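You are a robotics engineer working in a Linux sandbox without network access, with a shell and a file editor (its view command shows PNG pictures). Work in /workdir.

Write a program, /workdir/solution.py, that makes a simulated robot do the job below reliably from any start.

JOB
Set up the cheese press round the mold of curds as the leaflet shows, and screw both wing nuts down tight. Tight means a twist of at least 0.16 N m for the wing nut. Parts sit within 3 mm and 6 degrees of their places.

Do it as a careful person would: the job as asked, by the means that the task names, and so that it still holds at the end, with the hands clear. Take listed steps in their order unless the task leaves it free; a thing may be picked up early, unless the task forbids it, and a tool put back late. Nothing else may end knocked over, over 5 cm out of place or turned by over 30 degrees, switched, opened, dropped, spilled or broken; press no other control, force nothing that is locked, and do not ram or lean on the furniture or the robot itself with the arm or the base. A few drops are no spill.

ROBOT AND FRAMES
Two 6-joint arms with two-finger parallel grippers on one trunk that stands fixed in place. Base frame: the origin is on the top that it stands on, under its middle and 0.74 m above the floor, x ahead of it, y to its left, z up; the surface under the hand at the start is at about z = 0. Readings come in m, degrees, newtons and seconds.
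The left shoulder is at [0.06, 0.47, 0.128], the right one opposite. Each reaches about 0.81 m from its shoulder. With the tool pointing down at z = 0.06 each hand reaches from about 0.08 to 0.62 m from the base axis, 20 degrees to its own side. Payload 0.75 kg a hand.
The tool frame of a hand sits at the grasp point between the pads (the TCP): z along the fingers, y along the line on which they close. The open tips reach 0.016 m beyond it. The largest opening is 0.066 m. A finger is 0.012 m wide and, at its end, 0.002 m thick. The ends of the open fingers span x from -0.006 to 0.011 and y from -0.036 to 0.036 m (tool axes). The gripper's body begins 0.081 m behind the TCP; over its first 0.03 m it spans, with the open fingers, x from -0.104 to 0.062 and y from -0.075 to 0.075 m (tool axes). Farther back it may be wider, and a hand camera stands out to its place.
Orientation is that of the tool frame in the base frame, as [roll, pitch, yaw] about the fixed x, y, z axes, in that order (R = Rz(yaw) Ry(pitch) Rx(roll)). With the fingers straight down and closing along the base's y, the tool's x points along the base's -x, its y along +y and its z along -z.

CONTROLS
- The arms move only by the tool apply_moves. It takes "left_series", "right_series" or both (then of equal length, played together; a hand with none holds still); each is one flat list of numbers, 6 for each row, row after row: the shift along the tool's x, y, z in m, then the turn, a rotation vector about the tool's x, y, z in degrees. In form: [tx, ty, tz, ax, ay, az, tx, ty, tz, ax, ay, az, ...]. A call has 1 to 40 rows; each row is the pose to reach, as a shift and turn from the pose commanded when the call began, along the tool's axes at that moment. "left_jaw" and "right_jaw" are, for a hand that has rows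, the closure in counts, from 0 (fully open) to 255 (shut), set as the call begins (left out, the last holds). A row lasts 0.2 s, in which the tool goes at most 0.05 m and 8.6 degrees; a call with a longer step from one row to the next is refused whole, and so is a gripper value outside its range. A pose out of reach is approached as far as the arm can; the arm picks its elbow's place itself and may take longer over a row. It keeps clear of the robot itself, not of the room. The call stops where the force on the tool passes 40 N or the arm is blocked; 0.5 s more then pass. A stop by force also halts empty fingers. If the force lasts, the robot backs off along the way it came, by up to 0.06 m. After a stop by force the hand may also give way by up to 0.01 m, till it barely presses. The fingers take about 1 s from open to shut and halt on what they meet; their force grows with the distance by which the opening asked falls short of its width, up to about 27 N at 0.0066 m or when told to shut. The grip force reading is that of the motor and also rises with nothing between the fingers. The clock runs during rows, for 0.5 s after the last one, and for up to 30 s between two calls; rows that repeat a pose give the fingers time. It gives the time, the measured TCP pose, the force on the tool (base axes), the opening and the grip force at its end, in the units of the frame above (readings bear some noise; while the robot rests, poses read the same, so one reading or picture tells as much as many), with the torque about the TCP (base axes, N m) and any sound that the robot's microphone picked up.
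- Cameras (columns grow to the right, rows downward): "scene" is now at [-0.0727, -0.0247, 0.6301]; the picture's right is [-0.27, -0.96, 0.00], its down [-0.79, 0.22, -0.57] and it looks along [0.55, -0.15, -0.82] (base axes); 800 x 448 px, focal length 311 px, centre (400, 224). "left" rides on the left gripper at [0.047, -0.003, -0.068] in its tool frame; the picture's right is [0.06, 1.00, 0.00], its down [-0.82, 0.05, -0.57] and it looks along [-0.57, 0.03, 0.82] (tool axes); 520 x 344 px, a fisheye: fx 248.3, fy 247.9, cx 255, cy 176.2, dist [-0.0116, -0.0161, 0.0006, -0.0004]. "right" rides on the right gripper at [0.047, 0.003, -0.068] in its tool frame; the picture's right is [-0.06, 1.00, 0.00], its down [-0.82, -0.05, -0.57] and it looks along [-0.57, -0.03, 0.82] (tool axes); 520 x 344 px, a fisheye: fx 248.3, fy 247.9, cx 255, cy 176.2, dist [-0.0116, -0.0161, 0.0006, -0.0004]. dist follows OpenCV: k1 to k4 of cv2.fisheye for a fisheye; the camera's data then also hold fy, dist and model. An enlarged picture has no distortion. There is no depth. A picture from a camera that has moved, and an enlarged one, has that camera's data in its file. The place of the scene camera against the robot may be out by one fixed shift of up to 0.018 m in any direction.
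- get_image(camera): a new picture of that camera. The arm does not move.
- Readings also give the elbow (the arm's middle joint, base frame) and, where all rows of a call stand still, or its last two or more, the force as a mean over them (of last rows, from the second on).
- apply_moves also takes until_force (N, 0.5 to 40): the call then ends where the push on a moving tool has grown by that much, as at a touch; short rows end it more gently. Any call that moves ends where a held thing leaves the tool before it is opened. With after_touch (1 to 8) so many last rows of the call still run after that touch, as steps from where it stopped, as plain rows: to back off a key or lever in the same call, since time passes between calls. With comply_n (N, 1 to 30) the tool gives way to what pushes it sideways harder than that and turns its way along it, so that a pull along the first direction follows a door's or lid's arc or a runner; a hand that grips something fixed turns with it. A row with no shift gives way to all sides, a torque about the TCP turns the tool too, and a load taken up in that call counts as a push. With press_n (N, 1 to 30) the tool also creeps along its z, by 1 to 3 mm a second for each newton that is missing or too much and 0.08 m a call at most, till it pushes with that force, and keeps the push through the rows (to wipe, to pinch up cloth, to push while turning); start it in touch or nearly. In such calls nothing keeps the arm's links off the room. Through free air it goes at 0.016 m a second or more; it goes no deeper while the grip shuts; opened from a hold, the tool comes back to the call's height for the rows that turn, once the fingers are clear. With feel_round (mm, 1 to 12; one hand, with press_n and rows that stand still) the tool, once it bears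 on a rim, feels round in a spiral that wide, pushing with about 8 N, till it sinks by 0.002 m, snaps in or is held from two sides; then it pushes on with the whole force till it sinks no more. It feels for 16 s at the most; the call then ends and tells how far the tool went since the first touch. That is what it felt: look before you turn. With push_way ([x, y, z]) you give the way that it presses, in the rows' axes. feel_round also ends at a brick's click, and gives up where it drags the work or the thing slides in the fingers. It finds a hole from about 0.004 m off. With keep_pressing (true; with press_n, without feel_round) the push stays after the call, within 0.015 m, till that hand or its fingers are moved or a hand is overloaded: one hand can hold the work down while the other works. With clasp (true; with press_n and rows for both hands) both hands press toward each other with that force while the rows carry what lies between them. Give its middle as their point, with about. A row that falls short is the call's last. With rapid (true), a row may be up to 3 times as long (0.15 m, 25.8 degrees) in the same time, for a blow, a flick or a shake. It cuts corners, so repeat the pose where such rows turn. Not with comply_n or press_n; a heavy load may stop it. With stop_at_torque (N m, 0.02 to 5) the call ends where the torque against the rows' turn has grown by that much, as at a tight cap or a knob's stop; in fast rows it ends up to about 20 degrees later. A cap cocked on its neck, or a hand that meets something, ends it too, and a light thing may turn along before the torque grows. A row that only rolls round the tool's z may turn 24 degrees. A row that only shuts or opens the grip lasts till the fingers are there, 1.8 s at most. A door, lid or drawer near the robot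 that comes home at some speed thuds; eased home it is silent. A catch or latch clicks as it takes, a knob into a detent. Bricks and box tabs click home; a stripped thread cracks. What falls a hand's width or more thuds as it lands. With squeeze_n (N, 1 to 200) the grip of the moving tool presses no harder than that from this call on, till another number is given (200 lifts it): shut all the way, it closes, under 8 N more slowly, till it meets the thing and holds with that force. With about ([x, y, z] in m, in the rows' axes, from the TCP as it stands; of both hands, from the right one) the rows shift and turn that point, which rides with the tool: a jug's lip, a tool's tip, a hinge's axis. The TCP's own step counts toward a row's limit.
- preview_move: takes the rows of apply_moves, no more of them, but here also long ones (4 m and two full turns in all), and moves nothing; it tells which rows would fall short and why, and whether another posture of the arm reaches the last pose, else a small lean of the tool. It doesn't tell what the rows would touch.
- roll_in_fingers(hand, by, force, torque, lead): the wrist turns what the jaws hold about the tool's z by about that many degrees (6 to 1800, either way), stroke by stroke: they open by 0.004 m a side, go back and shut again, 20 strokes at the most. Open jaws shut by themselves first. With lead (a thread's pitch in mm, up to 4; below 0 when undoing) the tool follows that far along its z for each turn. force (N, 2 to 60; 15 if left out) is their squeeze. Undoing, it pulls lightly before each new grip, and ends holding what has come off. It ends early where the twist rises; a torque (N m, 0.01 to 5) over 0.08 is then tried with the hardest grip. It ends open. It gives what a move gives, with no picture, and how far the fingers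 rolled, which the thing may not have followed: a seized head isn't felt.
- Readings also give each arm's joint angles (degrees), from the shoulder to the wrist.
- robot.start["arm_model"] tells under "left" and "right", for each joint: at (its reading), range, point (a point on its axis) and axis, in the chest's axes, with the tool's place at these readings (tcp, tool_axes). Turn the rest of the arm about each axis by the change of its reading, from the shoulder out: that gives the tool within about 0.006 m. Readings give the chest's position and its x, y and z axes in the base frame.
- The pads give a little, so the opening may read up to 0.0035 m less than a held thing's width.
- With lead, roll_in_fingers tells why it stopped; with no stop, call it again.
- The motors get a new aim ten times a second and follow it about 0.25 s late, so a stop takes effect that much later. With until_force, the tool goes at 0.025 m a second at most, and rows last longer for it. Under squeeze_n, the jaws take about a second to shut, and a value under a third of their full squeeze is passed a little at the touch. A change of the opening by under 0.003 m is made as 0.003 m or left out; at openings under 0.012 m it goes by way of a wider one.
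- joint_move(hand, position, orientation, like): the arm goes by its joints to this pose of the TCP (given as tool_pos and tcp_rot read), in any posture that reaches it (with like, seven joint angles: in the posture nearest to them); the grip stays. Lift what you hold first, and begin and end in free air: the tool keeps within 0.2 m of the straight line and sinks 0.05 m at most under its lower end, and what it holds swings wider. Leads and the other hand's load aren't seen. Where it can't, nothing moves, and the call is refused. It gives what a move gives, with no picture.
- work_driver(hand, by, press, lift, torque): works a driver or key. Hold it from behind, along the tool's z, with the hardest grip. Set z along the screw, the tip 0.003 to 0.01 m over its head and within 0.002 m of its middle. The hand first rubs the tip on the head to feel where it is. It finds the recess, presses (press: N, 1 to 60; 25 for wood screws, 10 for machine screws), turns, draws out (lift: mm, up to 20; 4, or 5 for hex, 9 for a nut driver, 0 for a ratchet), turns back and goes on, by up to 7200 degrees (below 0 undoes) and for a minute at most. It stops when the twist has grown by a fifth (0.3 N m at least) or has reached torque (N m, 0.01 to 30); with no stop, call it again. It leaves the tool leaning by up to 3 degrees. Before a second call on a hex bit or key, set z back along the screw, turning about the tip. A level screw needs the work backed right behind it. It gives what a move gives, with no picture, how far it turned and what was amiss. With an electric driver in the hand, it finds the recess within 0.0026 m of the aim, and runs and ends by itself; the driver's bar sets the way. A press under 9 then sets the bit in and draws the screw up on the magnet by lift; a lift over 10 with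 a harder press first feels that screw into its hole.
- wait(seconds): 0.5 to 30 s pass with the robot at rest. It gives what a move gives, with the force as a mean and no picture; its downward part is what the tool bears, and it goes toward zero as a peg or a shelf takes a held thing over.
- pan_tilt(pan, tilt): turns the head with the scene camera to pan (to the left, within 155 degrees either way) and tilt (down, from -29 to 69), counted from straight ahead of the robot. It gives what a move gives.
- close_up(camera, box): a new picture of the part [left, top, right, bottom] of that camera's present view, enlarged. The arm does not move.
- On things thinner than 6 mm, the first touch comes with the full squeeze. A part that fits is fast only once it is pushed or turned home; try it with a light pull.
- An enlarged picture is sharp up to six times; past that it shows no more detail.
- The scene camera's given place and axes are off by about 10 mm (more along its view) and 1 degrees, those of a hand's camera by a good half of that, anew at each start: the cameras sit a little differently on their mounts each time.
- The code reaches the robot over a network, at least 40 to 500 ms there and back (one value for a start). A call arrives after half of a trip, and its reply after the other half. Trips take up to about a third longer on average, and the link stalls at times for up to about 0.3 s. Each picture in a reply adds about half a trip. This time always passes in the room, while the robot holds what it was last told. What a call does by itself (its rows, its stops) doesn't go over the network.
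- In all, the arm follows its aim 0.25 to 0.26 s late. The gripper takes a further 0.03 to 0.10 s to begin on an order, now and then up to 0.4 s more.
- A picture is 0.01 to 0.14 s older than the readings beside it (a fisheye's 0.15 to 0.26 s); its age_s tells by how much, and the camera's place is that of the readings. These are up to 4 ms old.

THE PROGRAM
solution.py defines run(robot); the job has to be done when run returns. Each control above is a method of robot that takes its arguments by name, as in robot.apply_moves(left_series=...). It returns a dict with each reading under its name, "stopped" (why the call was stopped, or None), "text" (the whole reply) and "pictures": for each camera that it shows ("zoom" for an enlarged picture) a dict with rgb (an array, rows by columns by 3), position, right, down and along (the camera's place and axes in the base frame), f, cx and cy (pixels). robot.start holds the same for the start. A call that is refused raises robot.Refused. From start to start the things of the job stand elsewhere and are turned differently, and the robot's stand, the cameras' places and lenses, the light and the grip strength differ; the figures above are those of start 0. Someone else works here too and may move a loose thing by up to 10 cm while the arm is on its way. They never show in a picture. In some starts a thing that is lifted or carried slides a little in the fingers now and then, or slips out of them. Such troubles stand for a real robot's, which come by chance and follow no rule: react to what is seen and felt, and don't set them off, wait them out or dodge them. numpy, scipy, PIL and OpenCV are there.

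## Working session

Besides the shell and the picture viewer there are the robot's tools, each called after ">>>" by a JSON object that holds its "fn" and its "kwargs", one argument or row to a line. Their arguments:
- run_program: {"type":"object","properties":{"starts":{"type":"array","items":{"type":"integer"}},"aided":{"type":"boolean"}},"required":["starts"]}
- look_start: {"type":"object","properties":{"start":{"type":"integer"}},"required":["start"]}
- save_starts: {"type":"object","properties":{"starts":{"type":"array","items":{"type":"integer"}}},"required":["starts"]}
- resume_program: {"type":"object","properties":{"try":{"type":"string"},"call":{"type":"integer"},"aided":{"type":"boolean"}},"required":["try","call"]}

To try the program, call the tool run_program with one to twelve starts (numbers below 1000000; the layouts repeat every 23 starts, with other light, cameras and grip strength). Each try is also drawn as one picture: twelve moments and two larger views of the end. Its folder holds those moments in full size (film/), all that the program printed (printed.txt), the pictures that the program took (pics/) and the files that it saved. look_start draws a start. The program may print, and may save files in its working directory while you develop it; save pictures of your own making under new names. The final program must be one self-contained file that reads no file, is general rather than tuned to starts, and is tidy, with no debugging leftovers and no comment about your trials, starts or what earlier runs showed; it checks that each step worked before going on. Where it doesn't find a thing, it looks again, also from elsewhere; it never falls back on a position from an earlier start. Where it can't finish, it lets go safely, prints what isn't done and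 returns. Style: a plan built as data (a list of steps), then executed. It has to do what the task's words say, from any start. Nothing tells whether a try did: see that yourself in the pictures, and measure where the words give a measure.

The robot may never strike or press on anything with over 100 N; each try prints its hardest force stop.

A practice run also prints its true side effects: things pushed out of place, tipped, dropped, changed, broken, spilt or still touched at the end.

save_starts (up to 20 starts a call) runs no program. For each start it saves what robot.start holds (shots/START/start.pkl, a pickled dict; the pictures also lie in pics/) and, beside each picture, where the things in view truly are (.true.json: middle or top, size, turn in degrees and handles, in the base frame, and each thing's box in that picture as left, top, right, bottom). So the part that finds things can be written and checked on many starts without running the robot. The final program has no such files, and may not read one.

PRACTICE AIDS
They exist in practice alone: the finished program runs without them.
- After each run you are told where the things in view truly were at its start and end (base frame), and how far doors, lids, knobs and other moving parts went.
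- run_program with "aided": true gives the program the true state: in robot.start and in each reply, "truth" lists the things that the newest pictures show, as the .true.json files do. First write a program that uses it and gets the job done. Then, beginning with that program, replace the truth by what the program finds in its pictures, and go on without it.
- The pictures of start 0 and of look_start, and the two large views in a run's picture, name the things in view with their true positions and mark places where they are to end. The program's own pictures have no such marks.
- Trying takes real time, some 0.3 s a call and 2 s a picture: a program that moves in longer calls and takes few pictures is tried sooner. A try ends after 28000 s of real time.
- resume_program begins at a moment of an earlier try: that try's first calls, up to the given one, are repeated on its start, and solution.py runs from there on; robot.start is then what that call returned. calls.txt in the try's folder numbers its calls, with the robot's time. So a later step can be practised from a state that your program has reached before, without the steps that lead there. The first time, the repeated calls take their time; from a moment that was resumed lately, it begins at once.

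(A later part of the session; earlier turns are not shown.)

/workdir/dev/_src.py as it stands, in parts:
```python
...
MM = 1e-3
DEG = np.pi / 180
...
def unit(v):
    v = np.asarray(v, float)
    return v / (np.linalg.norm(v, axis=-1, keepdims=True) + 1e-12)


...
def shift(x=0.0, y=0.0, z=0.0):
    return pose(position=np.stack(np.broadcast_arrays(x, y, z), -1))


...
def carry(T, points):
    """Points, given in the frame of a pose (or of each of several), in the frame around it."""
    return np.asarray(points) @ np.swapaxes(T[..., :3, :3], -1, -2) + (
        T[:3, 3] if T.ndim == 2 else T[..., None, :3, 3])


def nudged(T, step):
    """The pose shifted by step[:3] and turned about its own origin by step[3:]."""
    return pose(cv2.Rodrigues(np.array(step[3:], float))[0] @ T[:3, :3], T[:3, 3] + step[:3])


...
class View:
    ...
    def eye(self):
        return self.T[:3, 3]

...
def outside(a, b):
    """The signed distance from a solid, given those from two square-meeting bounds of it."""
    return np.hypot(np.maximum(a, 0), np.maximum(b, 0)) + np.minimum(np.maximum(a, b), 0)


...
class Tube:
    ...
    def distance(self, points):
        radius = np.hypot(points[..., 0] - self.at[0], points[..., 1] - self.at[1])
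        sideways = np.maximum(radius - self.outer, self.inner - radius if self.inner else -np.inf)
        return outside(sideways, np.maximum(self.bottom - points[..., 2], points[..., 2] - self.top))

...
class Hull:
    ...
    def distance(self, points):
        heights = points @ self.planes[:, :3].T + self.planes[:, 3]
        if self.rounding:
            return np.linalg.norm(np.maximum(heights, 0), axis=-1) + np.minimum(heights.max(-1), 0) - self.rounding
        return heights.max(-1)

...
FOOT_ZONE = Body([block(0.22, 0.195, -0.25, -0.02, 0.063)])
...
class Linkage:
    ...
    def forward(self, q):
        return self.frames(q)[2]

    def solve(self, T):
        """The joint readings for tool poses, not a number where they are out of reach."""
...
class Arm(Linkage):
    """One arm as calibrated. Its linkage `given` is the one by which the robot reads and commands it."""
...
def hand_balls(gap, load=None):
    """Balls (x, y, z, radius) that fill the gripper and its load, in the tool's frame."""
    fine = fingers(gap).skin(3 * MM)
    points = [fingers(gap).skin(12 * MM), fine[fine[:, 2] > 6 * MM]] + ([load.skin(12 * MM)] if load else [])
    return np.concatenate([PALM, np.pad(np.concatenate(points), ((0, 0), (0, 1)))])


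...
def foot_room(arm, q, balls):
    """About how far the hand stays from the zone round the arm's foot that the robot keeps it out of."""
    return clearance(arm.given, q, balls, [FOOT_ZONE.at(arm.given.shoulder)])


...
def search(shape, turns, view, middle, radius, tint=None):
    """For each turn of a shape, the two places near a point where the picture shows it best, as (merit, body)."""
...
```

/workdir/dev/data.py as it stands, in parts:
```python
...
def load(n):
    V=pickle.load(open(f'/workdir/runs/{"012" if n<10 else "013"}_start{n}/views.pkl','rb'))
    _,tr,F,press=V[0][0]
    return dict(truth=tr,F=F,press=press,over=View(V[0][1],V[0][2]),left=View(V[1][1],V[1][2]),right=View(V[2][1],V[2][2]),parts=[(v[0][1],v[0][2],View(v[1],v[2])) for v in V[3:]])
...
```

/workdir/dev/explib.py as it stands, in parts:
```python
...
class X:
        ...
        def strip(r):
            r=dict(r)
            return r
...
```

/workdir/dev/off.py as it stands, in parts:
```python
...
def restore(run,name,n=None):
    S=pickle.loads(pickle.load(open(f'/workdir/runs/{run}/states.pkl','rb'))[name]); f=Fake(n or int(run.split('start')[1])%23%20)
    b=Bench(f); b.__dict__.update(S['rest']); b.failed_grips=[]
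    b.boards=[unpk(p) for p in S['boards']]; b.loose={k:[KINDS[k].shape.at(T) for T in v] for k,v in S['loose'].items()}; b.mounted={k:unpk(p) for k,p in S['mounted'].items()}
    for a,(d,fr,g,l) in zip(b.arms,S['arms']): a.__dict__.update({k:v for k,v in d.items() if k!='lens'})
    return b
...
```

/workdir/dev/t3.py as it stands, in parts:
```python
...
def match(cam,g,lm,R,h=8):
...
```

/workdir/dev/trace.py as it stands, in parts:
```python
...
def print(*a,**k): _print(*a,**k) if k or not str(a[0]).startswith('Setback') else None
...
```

```bash
cd /workdir/dev; cat data.py | head -40; cat > t45.py <<'EOF'
from data import *
import re
P=pickle.load(open('/workdir/runs/027_start4/prev.pkl','rb')); D=[]
for gap,az,R,z,n,t in P:
    m=re.search(r"row (\d+) \(row \d+: the arm would meet the robot's body; short by ([\d.]+) m and ([\d.]+)",t)
    if m and int(m[1])==n and t.count(',')<3 and float(m[3])<.5: r=.08+float(m[2]); D.append((gap,az,shift(r*np.cos(az),r*np.sin(az),z-.128)@R,r,z))
print(len(D))
if __name__=='__main__':
    B={g:hand_balls(g) for g in(.056,.036,.02)}; rows=[]
    for gap,az,T,r,z in D:
        b=B[gap]; c=carry(T,b[:,:3]); d=FOOT_ZONE.distance(c,1)-b[:,3]; k=d.argmin()
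        out=np.array([np.cos(az),np.sin(az),0])
        rows.append([gap*1e3,az/DEG,r*1e3,z*1e3,d[k]*1e3,np.arcsin(-T[:3,2]@out)/DEG,np.arctan2(T[:3,1]@out,T[:3,0]@out)/DEG,*b[k]*1e3,np.hypot(*c[k,:2])*1e3,c[k,2]*1e3+128])
    rows=np.array(rows); print(np.percentile(rows[:,4],[0,5,25,50,75,95,100]))
    print('gap az r z resid leanout xhead ball(xyzr) R Z')
    for r in rows[np.argsort(rows[:,2])][:45]: print(r.round().astype(int))
EOF
python3 t45.py
```

```text
from lib import *
def load(n):
    V=pickle.load(open(f'/workdir/runs/{"012" if n<10 else "013"}_start{n}/views.pkl','rb'))
    _,tr,F,press=V[0][0]
    return dict(truth=tr,F=F,press=press,over=View(V[0][1],V[0][2]),left=View(V[1][1],V[1][2]),right=View(V[2][1],V[2][2]),parts=[(v[0][1],v[0][2],View(v[1],v[2])) for v in V[3:]])
def u8(v): return np.clip(v.rgb,0,255).astype(np.uint8)
B={'pan':PAN,'mold':MOLD,'follower':FOLLOWER,'pusher':PUSHER,'bar':BAR,'collar':COLLAR,'nut':NUT}
def tkind(t): return [k for k in B if k in t['name']][0]
def true_body(t,F,sg=1):
    b=B[tkind(t)]
    R=turn('z',t['yaw']*DEG)@turn('x',sg*t['tilt']*DEG)
    return b.at(F@pose(position=t['centre'])@R@pose(position=-b.middle))
def unpk(p):
    k,T,half=p
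    if k in KINDS: return KINDS[k].shape.at(T)
    if k!='fingers': return globals()[k].at(T)
    return fingers(max(2*(half[1]-.03),0)).at(T)
def unview(v):
    p,T,sc,*w=v; p=dict(p); p['rgb']=cv2.imdecode(p['jpg'],1); return View(p,T,w[0] if w else None,[unpk(s) for s in sc])
def records(run): return pickle.load(open(f'/workdir/runs/{run}/views.pkl','rb'))
def truth_near(r,name,centre):
    c=[t for t in r['truth'] or [] if name in t['name']]
    return min(c,key=lambda t:np.linalg.norm(carry(r['F'],t['centre'])-centre)) if c else None
527
[-23.73 -11.03  -4.41  -1.36   2.9    9.24  27.54]
gap az r z resid leanout xhead ball(xyzr) R Z
[ 36  13  85 119  -3  14  70   7 -20  16   0  66 104]
[ 20  22  85 106 -11  22 -61  -6 -11  16   0  85  86]
[ 20  33  85 108 -15  -5 -71  -6  12  16   0  73  91]
[  56   74   87  114   -7   32 -166    7  -30   16    0   82   87]
[  36   24   88  109  -13    1 -102   -4   20   16    0   69   93]
[  56   32   89  106   -5    3 -161    7  -28   16    0   94   84]
[  20   57   90  135   16   -3 -127   -4   12   16    0   84  115]
[ 56  18  90 123  -3  28 148  -6 -30  16   0  75  98]
[  36   47   90  105  -15    0 -118    7   20   16    0   69   89]
[ 36  56  90 116  -4   3  79   7 -20  16   0  71  98]
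[ 56 -13  91 139   9 -11 103  -6 -30  16   0  67 115]
[ 20  62  92 106  -6   2 179   7 -12  16   0  84  88]
[ 20  52  94 109  -8   5 -94  -6  12  16   0  81  92]
[ 56  54  94 120   3   5  64  -6 -30  16   0  64 107]
[  56   18   95  112   -7    2 -131    7   30   16    0   70  100]
[ 56  22  95 117  -4   4 102   7 -30  16   0  63 103]
[  36   39   96  130    4    1 -124   -6   20   16    0   83  107]
[ 56 -19  97 106  -3  17  64  -6 -28  16   0  66 102]
[ 56  41  97 120  -3   3 116   7 -30  16   0  67 105]
[ 56 -17  98 117  -3   7 106  -6 -30  16   0  70 103]
[  36   12   98  101  -13    5 -136    7   20   16    0   78   88]
[ 56  67 100 109   3  21 168   7 -28  16   0  86 103]
[  20  -20  101  131   21  -20 -148    7  -12   15    0  107  112]
[ 56   8 101 102 -13   5 -80  -6  30  16   0  69  90]
[  56   -7  102   83  -15   39 -108   -6   28   16    0   74   85]
[ 56  51 102  93 -17   9 -58  -6  28  16   0  74  88]
[ 56  69 106 122   5  -5  69  -6 -30  16   0  77 103]
[ 36  71 107  97   3  40 136  -6 -20  16   0  92  95]
[ 56  11 108  86  -9  37  22  -6 -28  16   0  89  88]
[  20   11  112  101    3   11 -169    7   12   16    0  101   90]
[  20   72  112   15   -6   37 -163    7  -12   16    0  100    2]
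[ 36  45 113  95  -6  24 -51  -6  18  16   0  91  92]
[ 20  67 114  30  -7  27   5  -9  16   6   0 105  23]
[  36  -18  115   13  -20   31 -145    7   20   16    0   92    2]
[  20   75  115   15   -1   30 -163    7  -12   16    0  106    6]
[ 56  53 115  76  -2   2  11  -7  28  15   0 117  60]
[ 20  80 115  26  -4  24 167  21 -32 -27   0 106  55]
[ 36  75 115  29  -2  27   1 -13  27  -3   0 109  24]
[ 20  69 116  24  -3  32  33  -6 -12  16   0  98  19]
[ 20  78 116  17  -4  41 157   7 -12  16   0  97  13]
[ 56  -2 116 119   9 -18  70  -7 -32  12   0  90 103]
[ 56  14 116  23 -10  21 174   7  28  16   0 109   3]
[ 20  34 117  96   2  -4  16  -6  11  16   0 115  76]
[  20   75  119   41    3   16 -173   17  -22  -11    0  111   56]
[  56   21  119   19  -19   36 -169    7   28   16    0  103    7]
```

```bash
cd /workdir/dev; cat > t46.py <<'EOF'
from t45 import *
G=np.array([d[0] for d in D]); T=np.array([d[2] for d in D]); T[:,2,3]+=.128
def hand(p,nf):
    f=p[:4*nf].reshape(nf,4); c=[]; r=[]
    for x,y,z,rr in f:
        for s in(-1,1):
            c.append(np.einsum('nij,nj->ni',T[:,:3,:3],np.stack([x+0*G,s*(y+G/2),z+0*G],-1)*1)+T[:,:3,3]); r.append(rr)
    for x,y,z,rr in p[4*nf:].reshape(-1,4):
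        for s in(-1,1): c.append(T[:,:3,:3]@[x,s*y,z]+T[:,:3,3]); r.append(rr)
    return np.stack(c,1),np.array(r)
def box(c,b):
    x0,hx,hy,lo,hi,rd=b; d=np.abs(c-[x0,0,(lo+hi)/2])-[hx,hy,abs(hi-lo)/2]
    return np.linalg.norm(np.maximum(d,0),axis=-1)+np.minimum(d.max(-1),0)-rd
def sph(c,b):
    return np.min([np.linalg.norm(c-[x,s*y,z],axis=-1)-r for x,y,z,r in b.reshape(-1,4) for s in(-1,1)],0)
rng=np.random.default_rng(int(sys.argv[1]))
for name,fn,b0 in (('box',box,[0,.047,.035,-.01,.045,.063]),('sph1',sph,[0,0,.03,.11]),('sph3',sph,[0,0,.05,.06,.04,.04,.03,.06,.05,0,.03,.06])):
  best=None
  for tr in range(6):
    nf=3; h0=np.array([0,.003,.01,.005, 0,.01,-.02,.015, 0,.015,-.05,.025, 0,.05,-.1,.03, .05,0,-.078,.02, -.088,0,-.113,.03])
    p0=np.r_[b0,h0]; nb=len(b0)
    def res(p):
        c,r=hand(p[nb:],nf); return np.r_[(fn(c,p[:nb])-r).min(1)/.001,(p-p0)/.02]
    s=least_squares(res,p0+rng.normal(0,.004,len(p0)),loss='soft_l1',max_nfev=60)
    if best is None or s.cost<best.cost: best=s
  e=best.fun[:len(G)]; print(name,round(best.cost),np.percentile(e,[0,5,25,50,75,95,100]).round(1)); print((best.x[:nb]*1e3).round()); print((best.x[nb:]*1e3).round().reshape(-1,4))
EOF
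time python3 t46.py 0
```

```text
527
box 1451 [-23.1  -7.8  -2.3   0.    2.1   8.9  24.2]
[ -5.  42.  29. -10.  58.  53.]
[[   2.    2.  -15.   35.]
 [ -24.   25.  -41.   20.]
 [  23.   22.  -43.   23.]
 [   4.   90. -103.   21.]
 [  89.  -15.  -82.   -7.]
 [-105.  -17. -119.   26.]]
sph1 1395 [-23.   -8.1  -1.8  -0.    2.    8.2  26.3]
[34. 25. 54. 68.]
[[   2.    1.   -7.   22.]
 [  21.   21.  -42.   13.]
 [ -22.   23.  -40.   12.]
 [  13.   87.  -94.    7.]
 [  77.  -12.  -83.   -6.]
 [ -77.   -0. -143.   47.]]
sph3 1215 [-19.   -5.8  -1.9  -0.1   2.1   6.5  25.3]
[  0.   0.  50.  60.  37.  40.  56.  50.  59. -29.  60.  41.]
[[   2.    2.   -5.   25.]
 [  21.   20.  -41.   18.]
 [ -20.   19.  -41.   18.]
 [   7.   73.  -92.   23.]
 [  71.   -5.  -83.    6.]
 [-112.   26. -108.   10.]]
real	0m22.849s
user	0m44.981s
sys	0m0.116s
```

```bash
cd /workdir/dev; cat > t47.py <<'EOF'
from t45 import *
s=pickle.load(open('/workdir/shots/4/start.pkl','rb'))
class F: start=s
a=Arm(F,'right'); 
T=np.array([shift(.06,-.47,.128)@d[2] for d in D]); Q=a.given.solve(T); G=np.array([d[0] for d in D])
B={g:hand_balls(g) for g in(.056,.036,.02)}; rows=[]
for (gap,az,Tt,r,z),q in zip(D,Q):
    b=B[gap]; c=carry(Tt,b[:,:3]); d=FOOT_ZONE.distance(c,1)-b[:,3]; k=d.argmin(); out=np.array([np.cos(az),np.sin(az),0])
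    rows.append([gap*1e3,az/DEG,r*1e3,z*1e3,d[k]*1e3,np.arcsin(-Tt[:3,2]@out)/DEG,np.arctan2(Tt[:3,1]@out,Tt[:3,0]@out)/DEG,*q/DEG,*b[k]*1e3])
rows=np.array(rows)
if __name__=='__main__':
    print('gap az r z resid leanout xhead q.. ball')
    low=rows[rows[:,3]<31]
    o=np.argsort(low[:,4])
    for r in low[np.r_[o[:14],o[-22:]]]: print(r.round().astype(int))
    print(np.percentile(low[:,4],[0,5,25,50,75,95,100]))
    print(np.sort((rows[:,2]-80).round().astype(int))[100:260])
EOF
python3 t47.py
```

```text
527
gap az r z resid leanout xhead q.. ball
[  56   47  136   21  -24   -2 -176   48  -30  161    0   47   -3   50    0  -78   20]
[  36  -18  115   13  -20   31 -145    5    6  145  -14   72    7    7   20   16    0]
[  36   49  138   14  -19    3 -163   62  -22  158  -12   49    5   50    0  -78   20]
[  20  -19  184   17  -19  -11   10    9  -15  157  -37   45 -136  -88    0 -113   29]
[  56   21  119   19  -19   36 -169   30    3  144   -6   72    7    7   28   16    0]
[  56   22  138   12  -19    4 -178   18  -21  158    3   48   -8   50    0  -78   20]
[  20   15  215   13  -18  -38  124  -12  -17  171   98   30  -57   16  -56 -100   22]
[  56   10  143   23  -15   -1 -171   31  -23  158  -20   51   25   50    0  -78   20]
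[  56   46  132   25  -15    3 -177   49  -27  158   -2   52    1   50    0  -78   20]
[  36   62  136   18  -14    7 -157   48  -19  156   12   53  -46   50    0  -78   20]
[ 36  46 136  24 -14   4 180  42 -25 157   3  52  -6  50   0 -78  20]
[  20   12  208   19  -13  -33  133  -19  -19  168   76   34  -45   16  -56 -100   22]
[ 36  39 133  14 -13  36 131  27   7 141   8  72  25   7 -20  16   0]
[  56   57  134   17  -13   10 -162   41  -15  154   13   56  -45   50    0  -78   20]
[  36   -5  165   28    9    1  -73  -30  -15  152   25   56 -149  -21   43  -33    0]
[ 36  79 155  20   9   2 118  84 -21 156  -5  48  71  23 -43 -33   0]
[  36   36  199   16    9   -9  100   61  -11  153  -36   45  131   16  -56 -100   22]
[ 20  77 131  24   9  21 114  90  -9 148 -10  65  89  17 -26 -15   0]
[  36    2  194   26   10   -9   94  -35   -3  150   43   60   20  -12  -56 -100   22]
[  20   67  169   20   10   -9  131  107   -8  156  -40   57  115   16  -56 -100   22]
[  20   73  135   27   10   14 -134   94  -11  150  -16   64  -12   21   32  -27    0]
[  36   13  180   16   10   -2 -128   22  -17  154  -12   43  -35   16   56 -100   22]
[ 20  76 154  19  11   0 149  88 -22 157 -12  47  50  30 -36 -48   0]
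[ 56  38 187  30  11  -7  85   3  -7 151  39  59  35   1 -53 -33   0]
[ 36  75 155  18  11   3 118 104 -11 153 -27  57 110  23 -43 -33   0]
[  56   39  199   15   11   -7 -105    9   -7  151   39   51 -131   16   56 -100   22]
[  36    3  174   12   11    4 -101   33   -1  148  -31   60  -25   16   56 -100   22]
[  36   77  138   27   13    5   19   77  -24  156    0   53  161  -88    0 -113   29]
[  36   56  173   15   13    4  -89   23    1  147   32   63 -149  -12   56 -100   22]
[  36  -11  186   21   13   -6   78   10  -15  154  -28   46  143  -12  -56 -100   22]
[  36  -16  174   13   16    4   98   15    0  148  -32   60  138   16  -56 -100   22]
[  56   66  195   29   21  -13  -81  103   -9  154  -45   56  -34  -12   56 -100   22]
[  56   71  177   29   21    0 -106  103   -7  149  -32   61  -21   23   53  -33    0]
[  20   67  186   14   22   -6  -91  101   -5  152  -39   54  -28   16   56 -100   22]
[ 56  73 176  15  23   3 -95 105  -1 148 -32  60 -30  23  53 -33   0]
[ 56  73 177  26  28   2 -78 108   0 147 -34  65 -43 -21  53 -33   0]
[-23.73 -10.96  -4.76  -2.41   0.53   9.4   27.54]
[48 48 49 49 49 49 49 49 49 49 49 49 50 50 50 50 50 50 50 50 50 50 50 51 51 51 51 51 51 51 51 51 51 52 52 52 52 52 52 52 52 52 52 52 52 52 52 53 53 53 53 53 53 53 53 53
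 53 53 54 54 54 54 54 54 54 55 55 55 55 55 55 55 55 55 55 55 55 55 55 55 55 55 55 55 55 55 55 55 55 55 55 56 56 56 56 56 56 56 56 56 56 56 56 57 57 57 58 58 58 58 58 58
 58 58 58 58 58 58 58 59 59 59 59 59 59 59 59 60 60 60 60 60 60 60 60 60 60 60 60 61 61 61 61 61 61 61 61 62 62 62 62 62 62 62 63 63 63 63 63 63]
```

```bash
cd /workdir/dev; cat > t48.py <<'EOF'
from t45 import *
G=np.array([d[0] for d in D]); T=np.array([d[2] for d in D]); T[:,2,3]+=.128
def hand(p,nf):
    f=p.reshape(-1,4); k=np.arange(len(f))<nf
    loc=np.concatenate([np.stack([f[:,0]+0*G[:,None],s*(f[:,1]+k*G[:,None]/2),f[:,2]+0*G[:,None]],-1) for s in(-1,1)],1)
    return loc@np.swapaxes(T[:,:3,:3],1,2)+T[:,None,:3,3],np.tile(f[:,3],2)
def box(c,b):
    x0,hx,hy,lo,hi,rd=b; d=np.abs(c-[x0,0,(lo+hi)/2])-[hx,hy,abs(hi-lo)/2]
    return np.linalg.norm(np.maximum(d,0),axis=-1)+np.minimum(d.max(-1),0)-rd
def cyl(c,b):
    x0,R,lo,hi,rd=b; return outside(np.hypot(c[...,0]-x0,c[...,1])-R,np.maximum(lo-c[...,2],c[...,2]-hi))-rd
def two(c,b): return np.minimum(box(c,b[:6]),cyl(c,b[6:]))
def sph(c,b):
    return np.min([np.linalg.norm(c-[x,s*y,z],axis=-1)-r for x,y,z,r in b.reshape(-1,4) for s in(-1,1)],0)
rng=np.random.default_rng(int(sys.argv[1]))
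for name,fn,b0 in (('box',box,[0,.047,.035,-.01,.045,.053]),('cyl',cyl,[0,.05,0,.05,.05]),('two',two,[0,.047,.035,-.01,.045,.053,0,.05,.08,.16,.01]),('sph3',sph,[0,0,.05,.06,.04,.04,.05,.05,.06,0,.06,.04]))[int(sys.argv[1])::2]:
  best=None
  for tr in range(8):
    nf=5; h0=np.array([0,.003,.005,.02, .02,.02,-.04,.02, -.02,.02,-.04,.02, .02,.025,-.065,.02, -.02,.025,-.065,.02, .01,.07,-.1,.025, -.02,.07,-.1,.025, .03,0,-.1,.02, -.088,0,-.113,.03,0,0,-.15,.04])
    p0=np.r_[b0,h0]; nb=len(b0)
    def res(p):
        c,r=hand(p[nb:],nf); return np.r_[(fn(c,p[:nb])-r).min(1)/.001,(p-p0)/.02]
    s=least_squares(res,p0+rng.normal(0,.005,len(p0)),loss='soft_l1',max_nfev=60)
    if best is None or s.cost<best.cost: best=s
  e=best.fun[:len(G)]; print(name,round(best.cost),np.percentile(e,[0,5,25,50,75,95,100]).round(1)); print((best.x[:nb]*1e3).round())
  c,r=hand(best.x[nb:],nf); use=np.bincount((fn(c,best.x[:nb])-r).argmin(1)%10,minlength=10)
  print(np.c_[(best.x[nb:]*1e3).round().reshape(-1,4),use]); pickle.dump((name,best.x,e),open(f'/tmp/fit_{name}.pkl','wb'))
EOF
export OMP_NUM_THREADS=1 OPENBLAS_NUM_THREADS=1; (python3 t48.py 0 >/tmp/a.txt & python3 t48.py 1 > /tmp/b.txt; wait); cat /tmp/a.txt /tmp/b.txt
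```

```text
527
box 1373 [-22.7  -7.7  -2.1  -0.    2.    7.9  21. ]
[ -4.  42.  29. -10.  59.  46.]
[[   2.    3.  -14.   40.  228.]
 [  23.   23.  -40.   26.  113.]
 [ -23.   25.  -40.   25.   82.]
 [  17.   13.  -79.   46.   22.]
 [ -28.   26.  -55.   24.    7.]
 [  32.  112.  -83.   -2.   27.]
 [ -16.   97.  -97.   14.   15.]
 [  98.    9.  -73.   -9.   20.]
 [-103.   16. -120.   33.   13.]
 [   5.    3. -149.   39.    0.]]
two 1334 [-20.   -7.4  -2.1   0.    2.    8.3  20.9]
[ -4.  44.  30.  -9.  59.  47. -27.  54.  78. 160. -16.]
[[   2.    2.  -15.   39.  217.]
 [  23.   21.  -41.   26.  126.]
 [ -18.   22.  -33.   24.   55.]
 [  33.   18.  -85.   28.    5.]
 [ -31.   29.  -45.   17.   39.]
 [  35.  114.  -80.   -5.   33.]
 [ -15.   99.  -97.   12.   15.]
 [ 104.  -13.  -69.  -17.   21.]
 [ -96.   11. -126.   39.   16.]
 [   1.   -1. -150.   40.    0.]]
527
cyl 1467 [-17.4  -7.7  -2.8   0.    2.6   6.5  24. ]
[ 6. 90. -3. 80.  7.]
[[   1.   -2.    2.   19.  148.]
 [  13.   14.  -12.   12.   67.]
 [ -17.   18.  -51.   22.   96.]
 [  27.   21.  -50.   13.  105.]
 [  -1.    8.  -36.   28.   29.]
 [  16.   78.  -79.   10.   36.]
 [ -25.   60.  -88.   20.   12.]
 [  49.   -0.  -89.   22.   23.]
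 [-107.  -18. -109.   14.   11.]
 [   2.   -1. -150.   38.    0.]]
sph3 977 [-15.1  -5.6  -1.6  -0.1   1.9   4.6  14.7]
[ -9. -49.  59.  50.  48.  39.  56.  45.  69. -25.  64.  31.]
[[   3.    3.   -4.   26.  183.]
 [  22.   21.  -42.   17.  137.]
 [ -15.   17.  -31.   19.   77.]
 [  68.  -22.  -80.    7.   31.]
 [ -23.   24.  -48.   16.   45.]
 [  14.   76.  -92.   19.   35.]
 [ -24.   75.  -96.   15.    6.]
 [  29.   -0.  -98.   19.    0.]
 [ -98.    3. -116.   31.   13.]
 [  -0.    1. -149.   40.    0.]]
```

```bash
cd /workdir/dev; cat > t49.py <<'EOF'
from off import *
import re,collections
for run,step in (('033_start17','right collar'),('033_start3','left wing nut'),('033_start8','right wing nut'),('033_start0','right collar'),('033_start16','right wing nut')):
    b=restore(run,step); a=b.arms[1]; L=pickle.load(open(f'/workdir/runs/{run}/log.pkl','rb')); C=collections.Counter(); rows=[]
    for i,(n,k,r) in enumerate(L):
        if 'right_tcp_rot' in r: a.readings=r
        if n=='preview_move' and 'right_series' in k:
            R=np.reshape(k['right_series'],(-1,6)); N=len(R); t=r['text']; m=re.search(r"\(row (\d+): ([^;]*); short by ([\d.]+) m",t)
            key='ok' if not m else (m[2][:14],int(m[1])-N if 'body' in m[2] else 0); C[key]+=1
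            T=a.given.forward(a.q)@nudged(np.eye(4),R[-2]*([1]*3+[DEG]*3)); out=unit((T-a.given.shoulder)[:3,3]*[1,1,0])
            rows.append((key,np.hypot(*(T-a.given.shoulder)[:2,3])/MM,T[2,3]/MM,np.arcsin(-T[:3,2]@out)/DEG,np.arctan2(T[:3,1]@out,T[:3,0]@out)/DEG,a.gap/MM,foot_room(a,a.given.solve(T),hand_balls(a.gap))/MM,m and float(m[3])*1e3))
    print(run,dict(C))
    if '17' in run:
        for r in rows[:30]: print(r[0],np.round(r[1:7]),r[7])
EOF
python3 t49.py
```

```text
033_start17 {('the arm would ', -1): 121, ('the arm would ', 0): 168, ('joint 6 at its', 0): 5, ('the arm would ', -2): 32}
('the arm would ', -1) [122.  20.   8.  12.  36. -12.] 37.0
('the arm would ', -1) [125.  21.  16. 172.  36. -11.] 27.0
('the arm would ', -1) [123.  22.   8.  12.  36. -11.] 36.0
('the arm would ', -1) [125.  23.  16. 172.  36. -11.] 25.0
('the arm would ', 0) [ 126.   21.   23. -178.   36.   -6.] 32.0
('the arm would ', -1) [122.  20.   8.  13.  30. -13.] 38.0
('the arm would ', 0) [ 126.   22.   23. -177.   36.   -6.] 32.0
('the arm would ', -1) [124.  21.  16. 173.  30. -11.] 27.0
('the arm would ', -1) [122.  22.   8.  13.  30. -13.] 37.0
('the arm would ', -1) [ 124.   23.   16. -177.   30.   -8.] 7.0
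('the arm would ', 0) [ 127.   20.   31. -177.   36.   -6.] 27.0
('the arm would ', 0) [ 125.   21.   23. -177.   30.   -7.] 33.0
('the arm would ', 0) [ 128.   22.   31. -177.   36.   -5.] 27.0
('the arm would ', 0) [ 126.   22.   23. -177.   30.   -6.] 33.0
('the arm would ', 0) [ 127.   20.   31. -177.   30.   -7.] 28.0
('the arm would ', 0) [ 128.   22.   31. -177.   30.   -6.] 28.0
('the arm would ', -1) [121.  18.   8.  13.  36. -14.] 38.0
('the arm would ', -1) [122.  20.   8.  13.  36. -13.] 37.0
('the arm would ', -1) [124.  21.  16. 173.  36. -12.] 27.0
('the arm would ', -1) [122.  22.   8.  13.  36. -13.] 36.0
('the arm would ', -1) [125.  23.  16. 173.  36. -11.] 25.0
('the arm would ', -1) [121.  18.   8.  13.  30. -15.] 40.0
('the arm would ', 0) [ 125.   21.   23. -177.   36.   -7.] 32.0
('the arm would ', -1) [121.  20.   8.  13.  30. -14.] 38.0
('the arm would ', 0) [ 126.   23.   23. -177.   36.   -6.] 32.0
('the arm would ', -1) [124.  21.  16. 173.  30. -12.] 27.0
('the arm would ', -1) [122.  22.   8.  13.  30. -14.] 37.0
('the arm would ', 0) [ 127.   21.   31. -177.   36.   -6.] 27.0
('the arm would ', -1) [124.  23.  16. 173.  30. -11.] 25.0
('the arm would ', 0) [ 128.   22.   31. -177.   36.   -6.] 27.0
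033_start3 {('the arm would ', -2): 18, ('the arm would ', -1): 100, ('joint 6 at its', 0): 20, 'ok': 3}
033_start8 {'ok': 10, ('joint 6 at its', 0): 25, ('the arm would ', -2): 84, ('the arm would ', -1): 47}
033_start0 {('the arm would ', -10): 1, ('joint 6 at its', 0): 2, ('the arm would ', -2): 3, ('the arm would ', -1): 7, 'ok': 6}
033_start16 {('the arm would ', -1): 1, ('joint 6 at its', 0): 2, 'ok': 2}
```

```bash
cd /workdir; python3 - <<'EOF'
import re,glob,collections,pickle,numpy as np
S=collections.defaultdict(list)
for f in sorted(glob.glob('runs/03[13]_*/trace.txt')+glob.glob('runs/028_*/trace.txt')):
    for l in open(f):
        m=re.match(r"\[(\d+)\]   held (\w+) ([\d.]+) \[(.*?)\] gap ([\d.]+) err \[(.*?)\]",l)
        if m:
            e=np.array(m[6].split(),float); d=np.array(m[4].split(),float); S[m[2]].append(float(m[3]))
            if float(m[3])<.6 or np.linalg.norm(e)>3.5 or np.linalg.norm(d[:3])>4 or np.abs(d[3:]).max()>12: print(f[5:16],l.strip()[:120])
for k,v in S.items(): print(k,len(v),np.percentile(v,[0,2,10,50]).round(2))
L=pickle.load(open('runs/033_start8/log.pkl','rb'))
for i in range(519,527): print(i,L[i][2].get('right_ft_force'))
L=pickle.load(open('runs/033_start13/log.pkl','rb'))
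for i in range(436,444): print(i,L[i][0],L[i][2].get('left_ft_force'),L[i][2].get('left_tool_pos'),L[i][2].get('left_joint angles'))
EOF
awk -F'[][]' '$2>=425 && $2<=470' runs/033_start13/trace.txt | cut -c1-170; cat src/f_fit.py; sed -n '/^def best_fit/,$p' src/f_search.py
```

```text
031_start10 [77]   held pan 0.53 [ 2.  -0.2  1.2 -0.1  0.1  0.2] gap 3.0 err [0.39 0.76 0.2 ]
031_start10 [149]   held follower 0.87 [-0.2  0.1  4.2  0.3  0.1  0. ] gap 24.3 err [ 0.35 -0.29  0.06]
031_start12 [392]   held nut 0.86 [ 0.3 -0.2 -1.  -1.2  0.5 -4.6] gap 14.0 err [-0.8  -3.68  3.41]
031_start12 [579]   held nut 0.83 [ 0.8 -0.1 -3.   1.9  2.3 -0.4] gap 14.4 err [1.19 3.22 1.5 ]
031_start12 [808]   held nut 0.53 [ 0.1 -0.  -0.1  0.1 -0.  21.4] gap 56.2 err [ 0.26 -0.77  1.27]
031_start14 [410]   held nut 0.82 [ 0.9 -0.1 -1.1 -1.5  0.5 -3.4] gap 14.4 err [-1.01 -2.2   2.59]
031_start14 [498]   held nut 0.86 [ 0.2  0.2 -0.5  1.2  0.2  2.3] gap 14.0 err [1.28 2.33 2.74]
031_start14 [541]   held nut 0.67 [-0.1 -0.3  4.6 -1.3  3.8  4.2] gap 16.8 err [ 0.37 -0.22  0.19]
031_start16 [108]   held mold 0.56 [ 4.1  0.  -0.4  0.6  1.2  0.1] gap 2.8 err [ 1.45 -0.21  0.48]
031_start16 [113]   held mold 0.57 [-0.1 -0.1  0.3 -0.1  0.3 -0. ] gap 2.8 err [ 0.06 -0.41 -0.26]
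031_start16 [219]   held pusher 0.20 [-0.6 -0.  -0.4  1.  -3.1  0.7] gap 38.1 err [ 0.03  6.9  18.4 ]
031_start16 [802]   held nut 0.46 [-0.3  0.4 -0.3 -0.  -0.  23.4] gap 55.8 err [ 0.11 -0.42 -0.6 ]
031_start16 [802]   held nut 0.46 [-1.   0.4 -0.2  0.  -0.  10.1] gap 55.8 err [ 0.78 -0.59 -0.55]
031_start16 [810]   held nut 0.49 [-0.3  0.1 -0.3 -0.  -0.  24.9] gap 55.8 err [ 0.15 -0.13 -0.58]
031_start16 [810]   held nut 0.45 [-1.   0.  -0.4  0.  -0.  -3.2] gap 55.8 err [ 0.86 -0.25 -0.68]
031_start16 [818]   held nut 0.45 [-0.3  0.2 -0.3 -0.  -0.1 23.4] gap 55.8 err [ 0.15 -0.26 -0.59]
031_start16 [818]   held nut 0.45 [-1.1  0.2 -0.4  0.  -0.  -3.4] gap 55.8 err [ 0.87 -0.43 -0.7 ]
031_start16 [826]   held nut 0.45 [-0.4  0.3 -0.3 -0.  -0.1 22.8] gap 55.8 err [ 0.26 -0.4  -0.63]
031_start16 [826]   held nut 0.41 [-0.4  0.3 -0.3  0.  -0.  -2.8] gap 55.8 err [ 0.26 -0.33 -0.58]
031_start16 [834]   held nut 0.46 [-0.7  0.1 -0.4 -0.  -0.1 22.5] gap 55.8 err [ 0.59 -0.24 -0.73]
031_start16 [834]   held nut 0.42 [-0.6  0.3 -0.2  0.  -0.   8.3] gap 55.8 err [ 0.44 -0.37 -0.5 ]
031_start16 [842]   held nut 0.45 [-0.6  0.4 -0.3 -0.  -0.1 22.6] gap 55.8 err [ 0.34 -0.52 -0.64]
031_start16 [842]   held nut 0.44 [-0.8  0.4 -0.4  0.  -0.   9.7] gap 55.8 err [ 0.62 -0.53 -0.72]
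031_start16 [850]   held nut 0.45 [-0.4  0.2 -0.2 -0.  -0.  23.3] gap 55.8 err [ 0.27 -0.23 -0.53]
031_start16 [850]   held nut 0.42 [-0.5  0.1 -0.2 -0.  -0.  -1.9] gap 55.8 err [ 0.38 -0.2  -0.54]
031_start16 [858]   held nut 0.45 [-0.3  0.3 -0.3 -0.  -0.1 23.3] gap 55.8 err [ 0.17 -0.32 -0.63]
031_start16 [858]   held nut 0.45 [-0.8  0.3 -0.5  0.  -0.1  9.9] gap 55.8 err [ 0.6  -0.51 -0.77]
031_start16 [866]   held nut 0.47 [-0.7  0.2 -0.3 -0.  -0.  22.4] gap 55.8 err [ 0.56 -0.4  -0.65]
031_start16 [866]   held nut 0.45 [-1.   0.2 -0.2  0.  -0.  -1.9] gap 55.8 err [ 0.79 -0.41 -0.51]
031_start16 [874]   held nut 0.45 [-0.5  0.2 -0.4 -0.1 -0.1 22. ] gap 55.8 err [ 0.32 -0.35 -0.66]
031_start16 [874]   held nut 0.44 [-0.7  0.3 -0.4  0.  -0.   9.2] gap 55.8 err [ 0.54 -0.44 -0.76]
031_start16 [882]   held nut 0.47 [-0.4  0.2 -0.4 -0.1 -0.1 22.5] gap 55.8 err [ 0.25 -0.32 -0.71]
031_start16 [882]   held nut 0.45 [-1.   0.1 -0.3  0.  -0.  -1.8] gap 55.8 err [ 0.86 -0.37 -0.59]
031_start16 [890]   held nut 0.45 [-0.4  0.2 -0.2 -0.  -0.  23.7] gap 55.8 err [ 0.21 -0.29 -0.51]
031_start16 [890]   held nut 0.42 [-0.5  0.2 -0.2  0.  -0.  -4.8] gap 55.8 err [ 0.3  -0.25 -0.52]
031_start19 [441]   held nut 0.80 [ 0.9 -0.  -3.5  1.7  3.5 -1.3] gap 14.7 err [-3.42 -0.52  1.94]
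031_start19 [526]   held nut 0.88 [ 3.4  0.8 -2.4  2.3 -6.5  0.8] gap 12.6 err [ 0.08 -0.3  -0.65]
031_start19 [812]   held nut 0.50 [ 0.1  0.2  0.2  0.1 -0.  20.1] gap 56.1 err [ 0.02  0.   -0.06]
031_start19 [816]   held nut 0.57 [ 0.3 -0.1  0.2 -0.   0.  -0.8] gap 56.1 err [0.26 0.13 0.02]
031_start4/ [78]   held pan 0.59 [ 0.1 -0.   0.7 -0.1 -0.4 -4.8] gap 2.0 err [0.55 0.11 1.12]
031_start4/ [117]   held mold 0.34 [ -0.2   0.    3.   -1.5 -11.1  -0.4] gap 3.6 err [14.27 -1.37 25.71]
031_start5/ [79]   held pan 0.58 [-0.4 -0.6  0.7 -0.2 -0.  -3.7] gap 2.2 err [ 1.19 -0.26  0.61]
031_start5/ [220]   held pusher 0.86 [-0.9  0.2  4.7  1.   0.4  0.1] gap 40.2 err [ 0.54 -0.07 -0.3 ]
031_start7/ [76]   held pan 0.51 [ 2.  -0.1  1.4  0.1  1.1  0.3] gap 1.9 err [ 1.86 -0.78 -1.15]
031_start7/ [484]   held nut 0.83 [ 1.   1.  -1.7  3.7  1.1  0.4] gap 14.4 err [-2.75  0.49  2.78]
031_start7/ [650]   held nut 0.86 [ 0.  -0.7 -0.5 -3.8  1.   0.8] gap 14.4 err [ 1.53 -2.65  2.81]
031_start7/ [861]   held nut 0.54 [ 0.4  0.3 -0.4 -0.1  0.  21.5] gap 56.0 err [-0.22  0.44 -0.12]
031_start8/ [112]   held mold 0.66 [ 0.3 -0.6  5.4 -0.4  0.6 -0.4] gap 2.7 err [-0.56 -0.66  0.87]
031_start9/ [115]   held mold 0.74 [ 4.3  0.1 -0.   0.2  0.   0. ] gap 3.3 err [-0.59 -0.04 -0.67]
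033_start0/ [114]   held mold 0.57 [-1.6 -0.9 -0.6 -0.  -0.1 -4.7] gap 3.5 err [-0.13  0.05  3.28]
033_start0/ [543]   held nut 0.82 [ 0.7  0.3 -1.2  0.6  0.2 -0.1] gap 14.5 err [-1.76  0.09  3.14]
033_start13 [74]   held pan 0.50 [-0.2 -0.3  0.9 -0.2  0.7 -4.5] gap 2.0 err [-1.04 -1.32 -0.45]
033_start13 [359]   held nut 0.83 [ 1.3 -0.2 -2.1 -2.3  0.5  2.2] gap 14.5 err [-2.49  1.36  3.66]
033_start14 [160]   held follower 0.75 [0.6 0.  6.1 0.9 0.4 0. ] gap 24.2 err [-1.1   1.52  1.56]
033_start3/ [719]   held nut 0.70 [ 3.6 -0.1 -5.4 -0.8 -7.7  1.1] gap 40.7 err [ 1.   -0.77  5.  ]
033_start3/ [730]   held nut 0.77 [-3.7  0.7  5.6  4.3 13.4  0.6] gap 40.7 err [ 0.34 -0.55 -0.08]
033_start3/ [751]   held nut 0.79 [ 0.3  2.8 -3.1  2.9  2.2  3.4] gap 14.0 err [-1.96 -0.38  1.32]
033_start3/ [754]   held nut 0.85 [ 0.5 -0.3 -0.9 -1.6  0.5  1.6] gap 14.0 err [ 1.83 -2.74  4.92]
033_start4/ [80]   held pan 0.57 [-1.2 -1.1  0.4 -0.6 -0.2 -4.9] gap 2.0 err [ 0.2  -0.52  1.52]
033_start4/ [86]   held pan 0.45 [-0.2 -0.3  1.2 -0.2 -0.2 -0.5] gap 2.0 err [-0.46 -0.71  7.82]
033_start4/ [100]   held pan 0.39 [0.1 0.1 3.5 0.  0.1 0. ] gap 2.0 err [-0.79 -0.36  7.59]
033_start4/ [429]   held nut 0.85 [ 0.2  0.4 -0.2  0.6 -0.2  0.8] gap 14.4 err [-2.06  0.44  2.93]
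033_start5/ [84]   held pan 0.53 [-0.3 -0.3  3.6 -0.6 -0.6 -0.4] gap 2.2 err [-0.37 -0.7   4.99]
033_start5/ [118]   held mold 0.78 [ 4.8  0.9  0.4  0.6 -0.4  0.3] gap 3.7 err [ 0.13  0.14 -0.46]
033_start5/ [217]   held pusher 0.35 [ 6.4  0.2 -0.2  0.6  4.2  0.2] gap 40.4 err [-1.57  0.23 26.29]
033_start8/ [155]   held follower 0.92 [-0.2  0.   5.   0.4 -0.2  0. ] gap 24.2 err [-0.1  -0.34  0.21]
033_start9/ [396]   held nut 0.81 [ 1.4  0.3 -2.9  0.8  2.4  1.4] gap 14.5 err [-2.    1.43  2.9 ]
pan 51 [0.39 0.45 0.53 0.71]
mold 49 [0.34 0.55 0.64 0.74]
follower 46 [0.75 0.83 0.86 0.89]
pusher 67 [0.2  0.45 0.76 0.81]
bar 46 [0.89 0.89 0.92 0.94]
collar 105 [0.71 0.73 0.78 0.84]
nut 218 [0.41 0.44 0.47 0.81]
519 [1.9, 2.7, -0.6]
520 None
521 [-2.5, 1.3, 16.0]
522 [-6.2, 0.7, 26.0]
523 [-9.1, -2.6, 35.0]
524 [-8.8, 1.0, 37.4]
525 [-0.5, -0.5, 9.7]
526 [-1.3, -1.8, -3.5]
436 apply_moves [2.0, -8.0, -0.9] [0.1397, -0.0905, 0.0577] [83.5, 53.3, 0.0, 37.2, -4.5, 92.4, 19.1]
437 apply_moves [0.8, 1.6, -3.5] [0.1394, -0.0905, 0.0608] [83.5, 53.3, 0.0, 36.7, -4.5, 93.0, 19.0]
438 apply_moves [2.2, -14.2, 0.0] [0.1376, -0.0923, 0.06] [83.6, 53.3, 0.0, 36.9, -4.2, 92.3, 19.1]
439 close_up None None None
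440 apply_moves [0.4, -1.8, 2.4] [0.139, -0.0887, 0.0156] [83.5, 53.7, 0.0, 44.6, -4.4, 84.6, 19.2]
441 apply_moves [0.6, -0.2, -3.5] [0.1394, -0.0903, 0.0203] [83.5, 53.8, 0.0, 43.4, -4.4, 85.5, 19.5]
442 apply_moves [1.5, -14.4, -1.7] [0.1396, -0.0921, 0.029] [83.5, 53.0, 0.0, 43.5, -4.4, 85.3, 19.5]
443 apply_moves [-0.8, 11.4, -1.0] [0.1392, -0.0935, 0.1127] [83.5, 54.1, 0.0, 25.0, -4.5, 101.9, 18.4]
[429]  seen nut 0.80 [131.3  -84.15  13.15] tilt 3.7 roll 0 err [1.01 0.93 2.15]
[429]  move left cost 0.51 width 18 open 32 gripcost 0.00 lean 4 0 to [301.72  58.41 191.  ] 0 0.1 s G:hub
[442] SETBACK the left hand is held back ['persist', 'mount', 'take', 'align']
[448] found 2 views 1 s {'nut': [[131, -85, 11]]}
[454]  seen nut 0.85 [130.48 -84.57  11.18] tilt 0.6 roll 0 err [0.19 0.51 0.18]
[454]  move left cost 1.31 width 18 open 32 gripcost 0.00 lean 1 0 to [301.72  58.41 191.  ] 0 0.1 s G:hub
[468]   held nut 0.82 [-0.8  1.  -1.4  0.3  2.3 -0.1] gap 16.8 err [0.2  0.56 0.84]


# ---------------------------------------------------------------- fitting shapes to pictures

def settle(T, spread, gather, reaches):
    """Moves a pose till its points lie on what is seen of them; returns it with its information matrix.

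    The pose is known beforehand to within spread, along and about its own axes. gather(T, reach)
    lists what is seen within reach as (view, points, pixels, normals, weights).
    """
    basis = np.kron(np.eye(2), T[:3, :3])
    origin, prior = T, basis @ np.diag(1 / np.square(spread)) @ basis.T
    for reach in reaches:
        sightings = [(view, carry(inverse(T), points), *rest) for view, points, *rest in gather(T, reach)]
        for softness in (0.8, 0.5, 0.3, 0.3):
            information, pull = prior.copy(), prior @ difference(T, origin)
            for view, points, pixels, normals, weights in sightings:
                points = carry(T, points)
                seen = view.project(points)
                misses = ((seen - pixels) * normals).sum(-1)
                slopes = np.stack([((view.project(points + 1e-5 * way) - seen) * normals).sum(-1) / 1e-5
                                   for way in np.eye(3)], -1)
                slopes = np.concatenate([slopes, np.cross(points - T[:3, 3], slopes)], -1)
                scale = view.scale(T[:3, 3])
                weights = weights / (1 + (misses / max(softness * reach * scale, 0.8)) ** 2) ** 2
                weights = weights / (1 + (scale * max(0.3 * MM, 0.3 * reach)) ** 2)
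                information += slopes.T @ (slopes * weights[:, None])
                pull += slopes.T @ (misses * weights)
            T = nudged(T, -np.linalg.solve(information, pull))
    return T, information


def edge_sightings(body, view, reach, others=()):
    """The edges that a picture shows within reach of a body's outline."""
    scale = view.scale(body.centre)
    others = [other for other in (*others, *view.screens) if other.solids is not body.solids]
    points, tangents = body.outline(view.eye, max(4 / scale, np.linalg.norm(body.half) / 25), others)
    shown = view.shows(points, 4)
    if not shown.any():
        return []
    pixels, normals, contrast = view.edges(points[shown], tangents[shown], max(reach * scale, 1.5))
    return [(view, points[shown], pixels, normals, np.clip(contrast / 0.06 - 0.2, 0, 1))]


def fitted(body, views, spread, reaches, others=(), pivot=None):
    """The body, moved till its outline lies on the edges in the pictures.

    The spread (mm and degrees) holds for the pivot, a pose that moves with the body. Reaches are in mm.
    """
    pivot = shift(*body.centre) if pivot is None else pivot
    fixed = inverse(pivot) @ body.T

    def gather(T, reach):
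        return [sighting for view in views for sighting in edge_sightings(body.at(T @ fixed), view, reach, others)]
    return body.at(settle(pivot, spread * UNITS, gather, millimetres(*reaches))[0] @ fixed)


def edge_support(body, views, others=()):
    """The share of a body's outline that some pictures bear out."""
    total = 0.0
    for view in views:
        for _, points, pixels, _, weights in edge_sightings(body, view, 1.2 * MM, others):
            misses = np.linalg.norm(view.project(points) - pixels, axis=1)
            borne = weights * np.exp(-(misses / (1 + 0.5 * MM * view.scale(body.centre))) ** 2)
            total += borne.sum() / max(len(borne), 25)
    return total / len(views)


def best_fit(body, views, spread, others, pivot):
    """The fit that some pictures bear out best, tried from several sides of a guess, as (support, body)."""
    def fit(step):
        start = body.at(pivot @ nudged(np.eye(4), 1.4 * step * UNITS) @ inverse(pivot) @ body.T)
        found = fitted(start, views, spread, (3, 2, 1, 1), others, pivot)
        return edge_support(found, views, others) - 0.05 * step.any(), found

    steps = [np.zeros(6), *np.diag(spread), *-np.diag(spread)]
    return max((fit(step) for step in steps), key=lambda pair: pair[0])
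```

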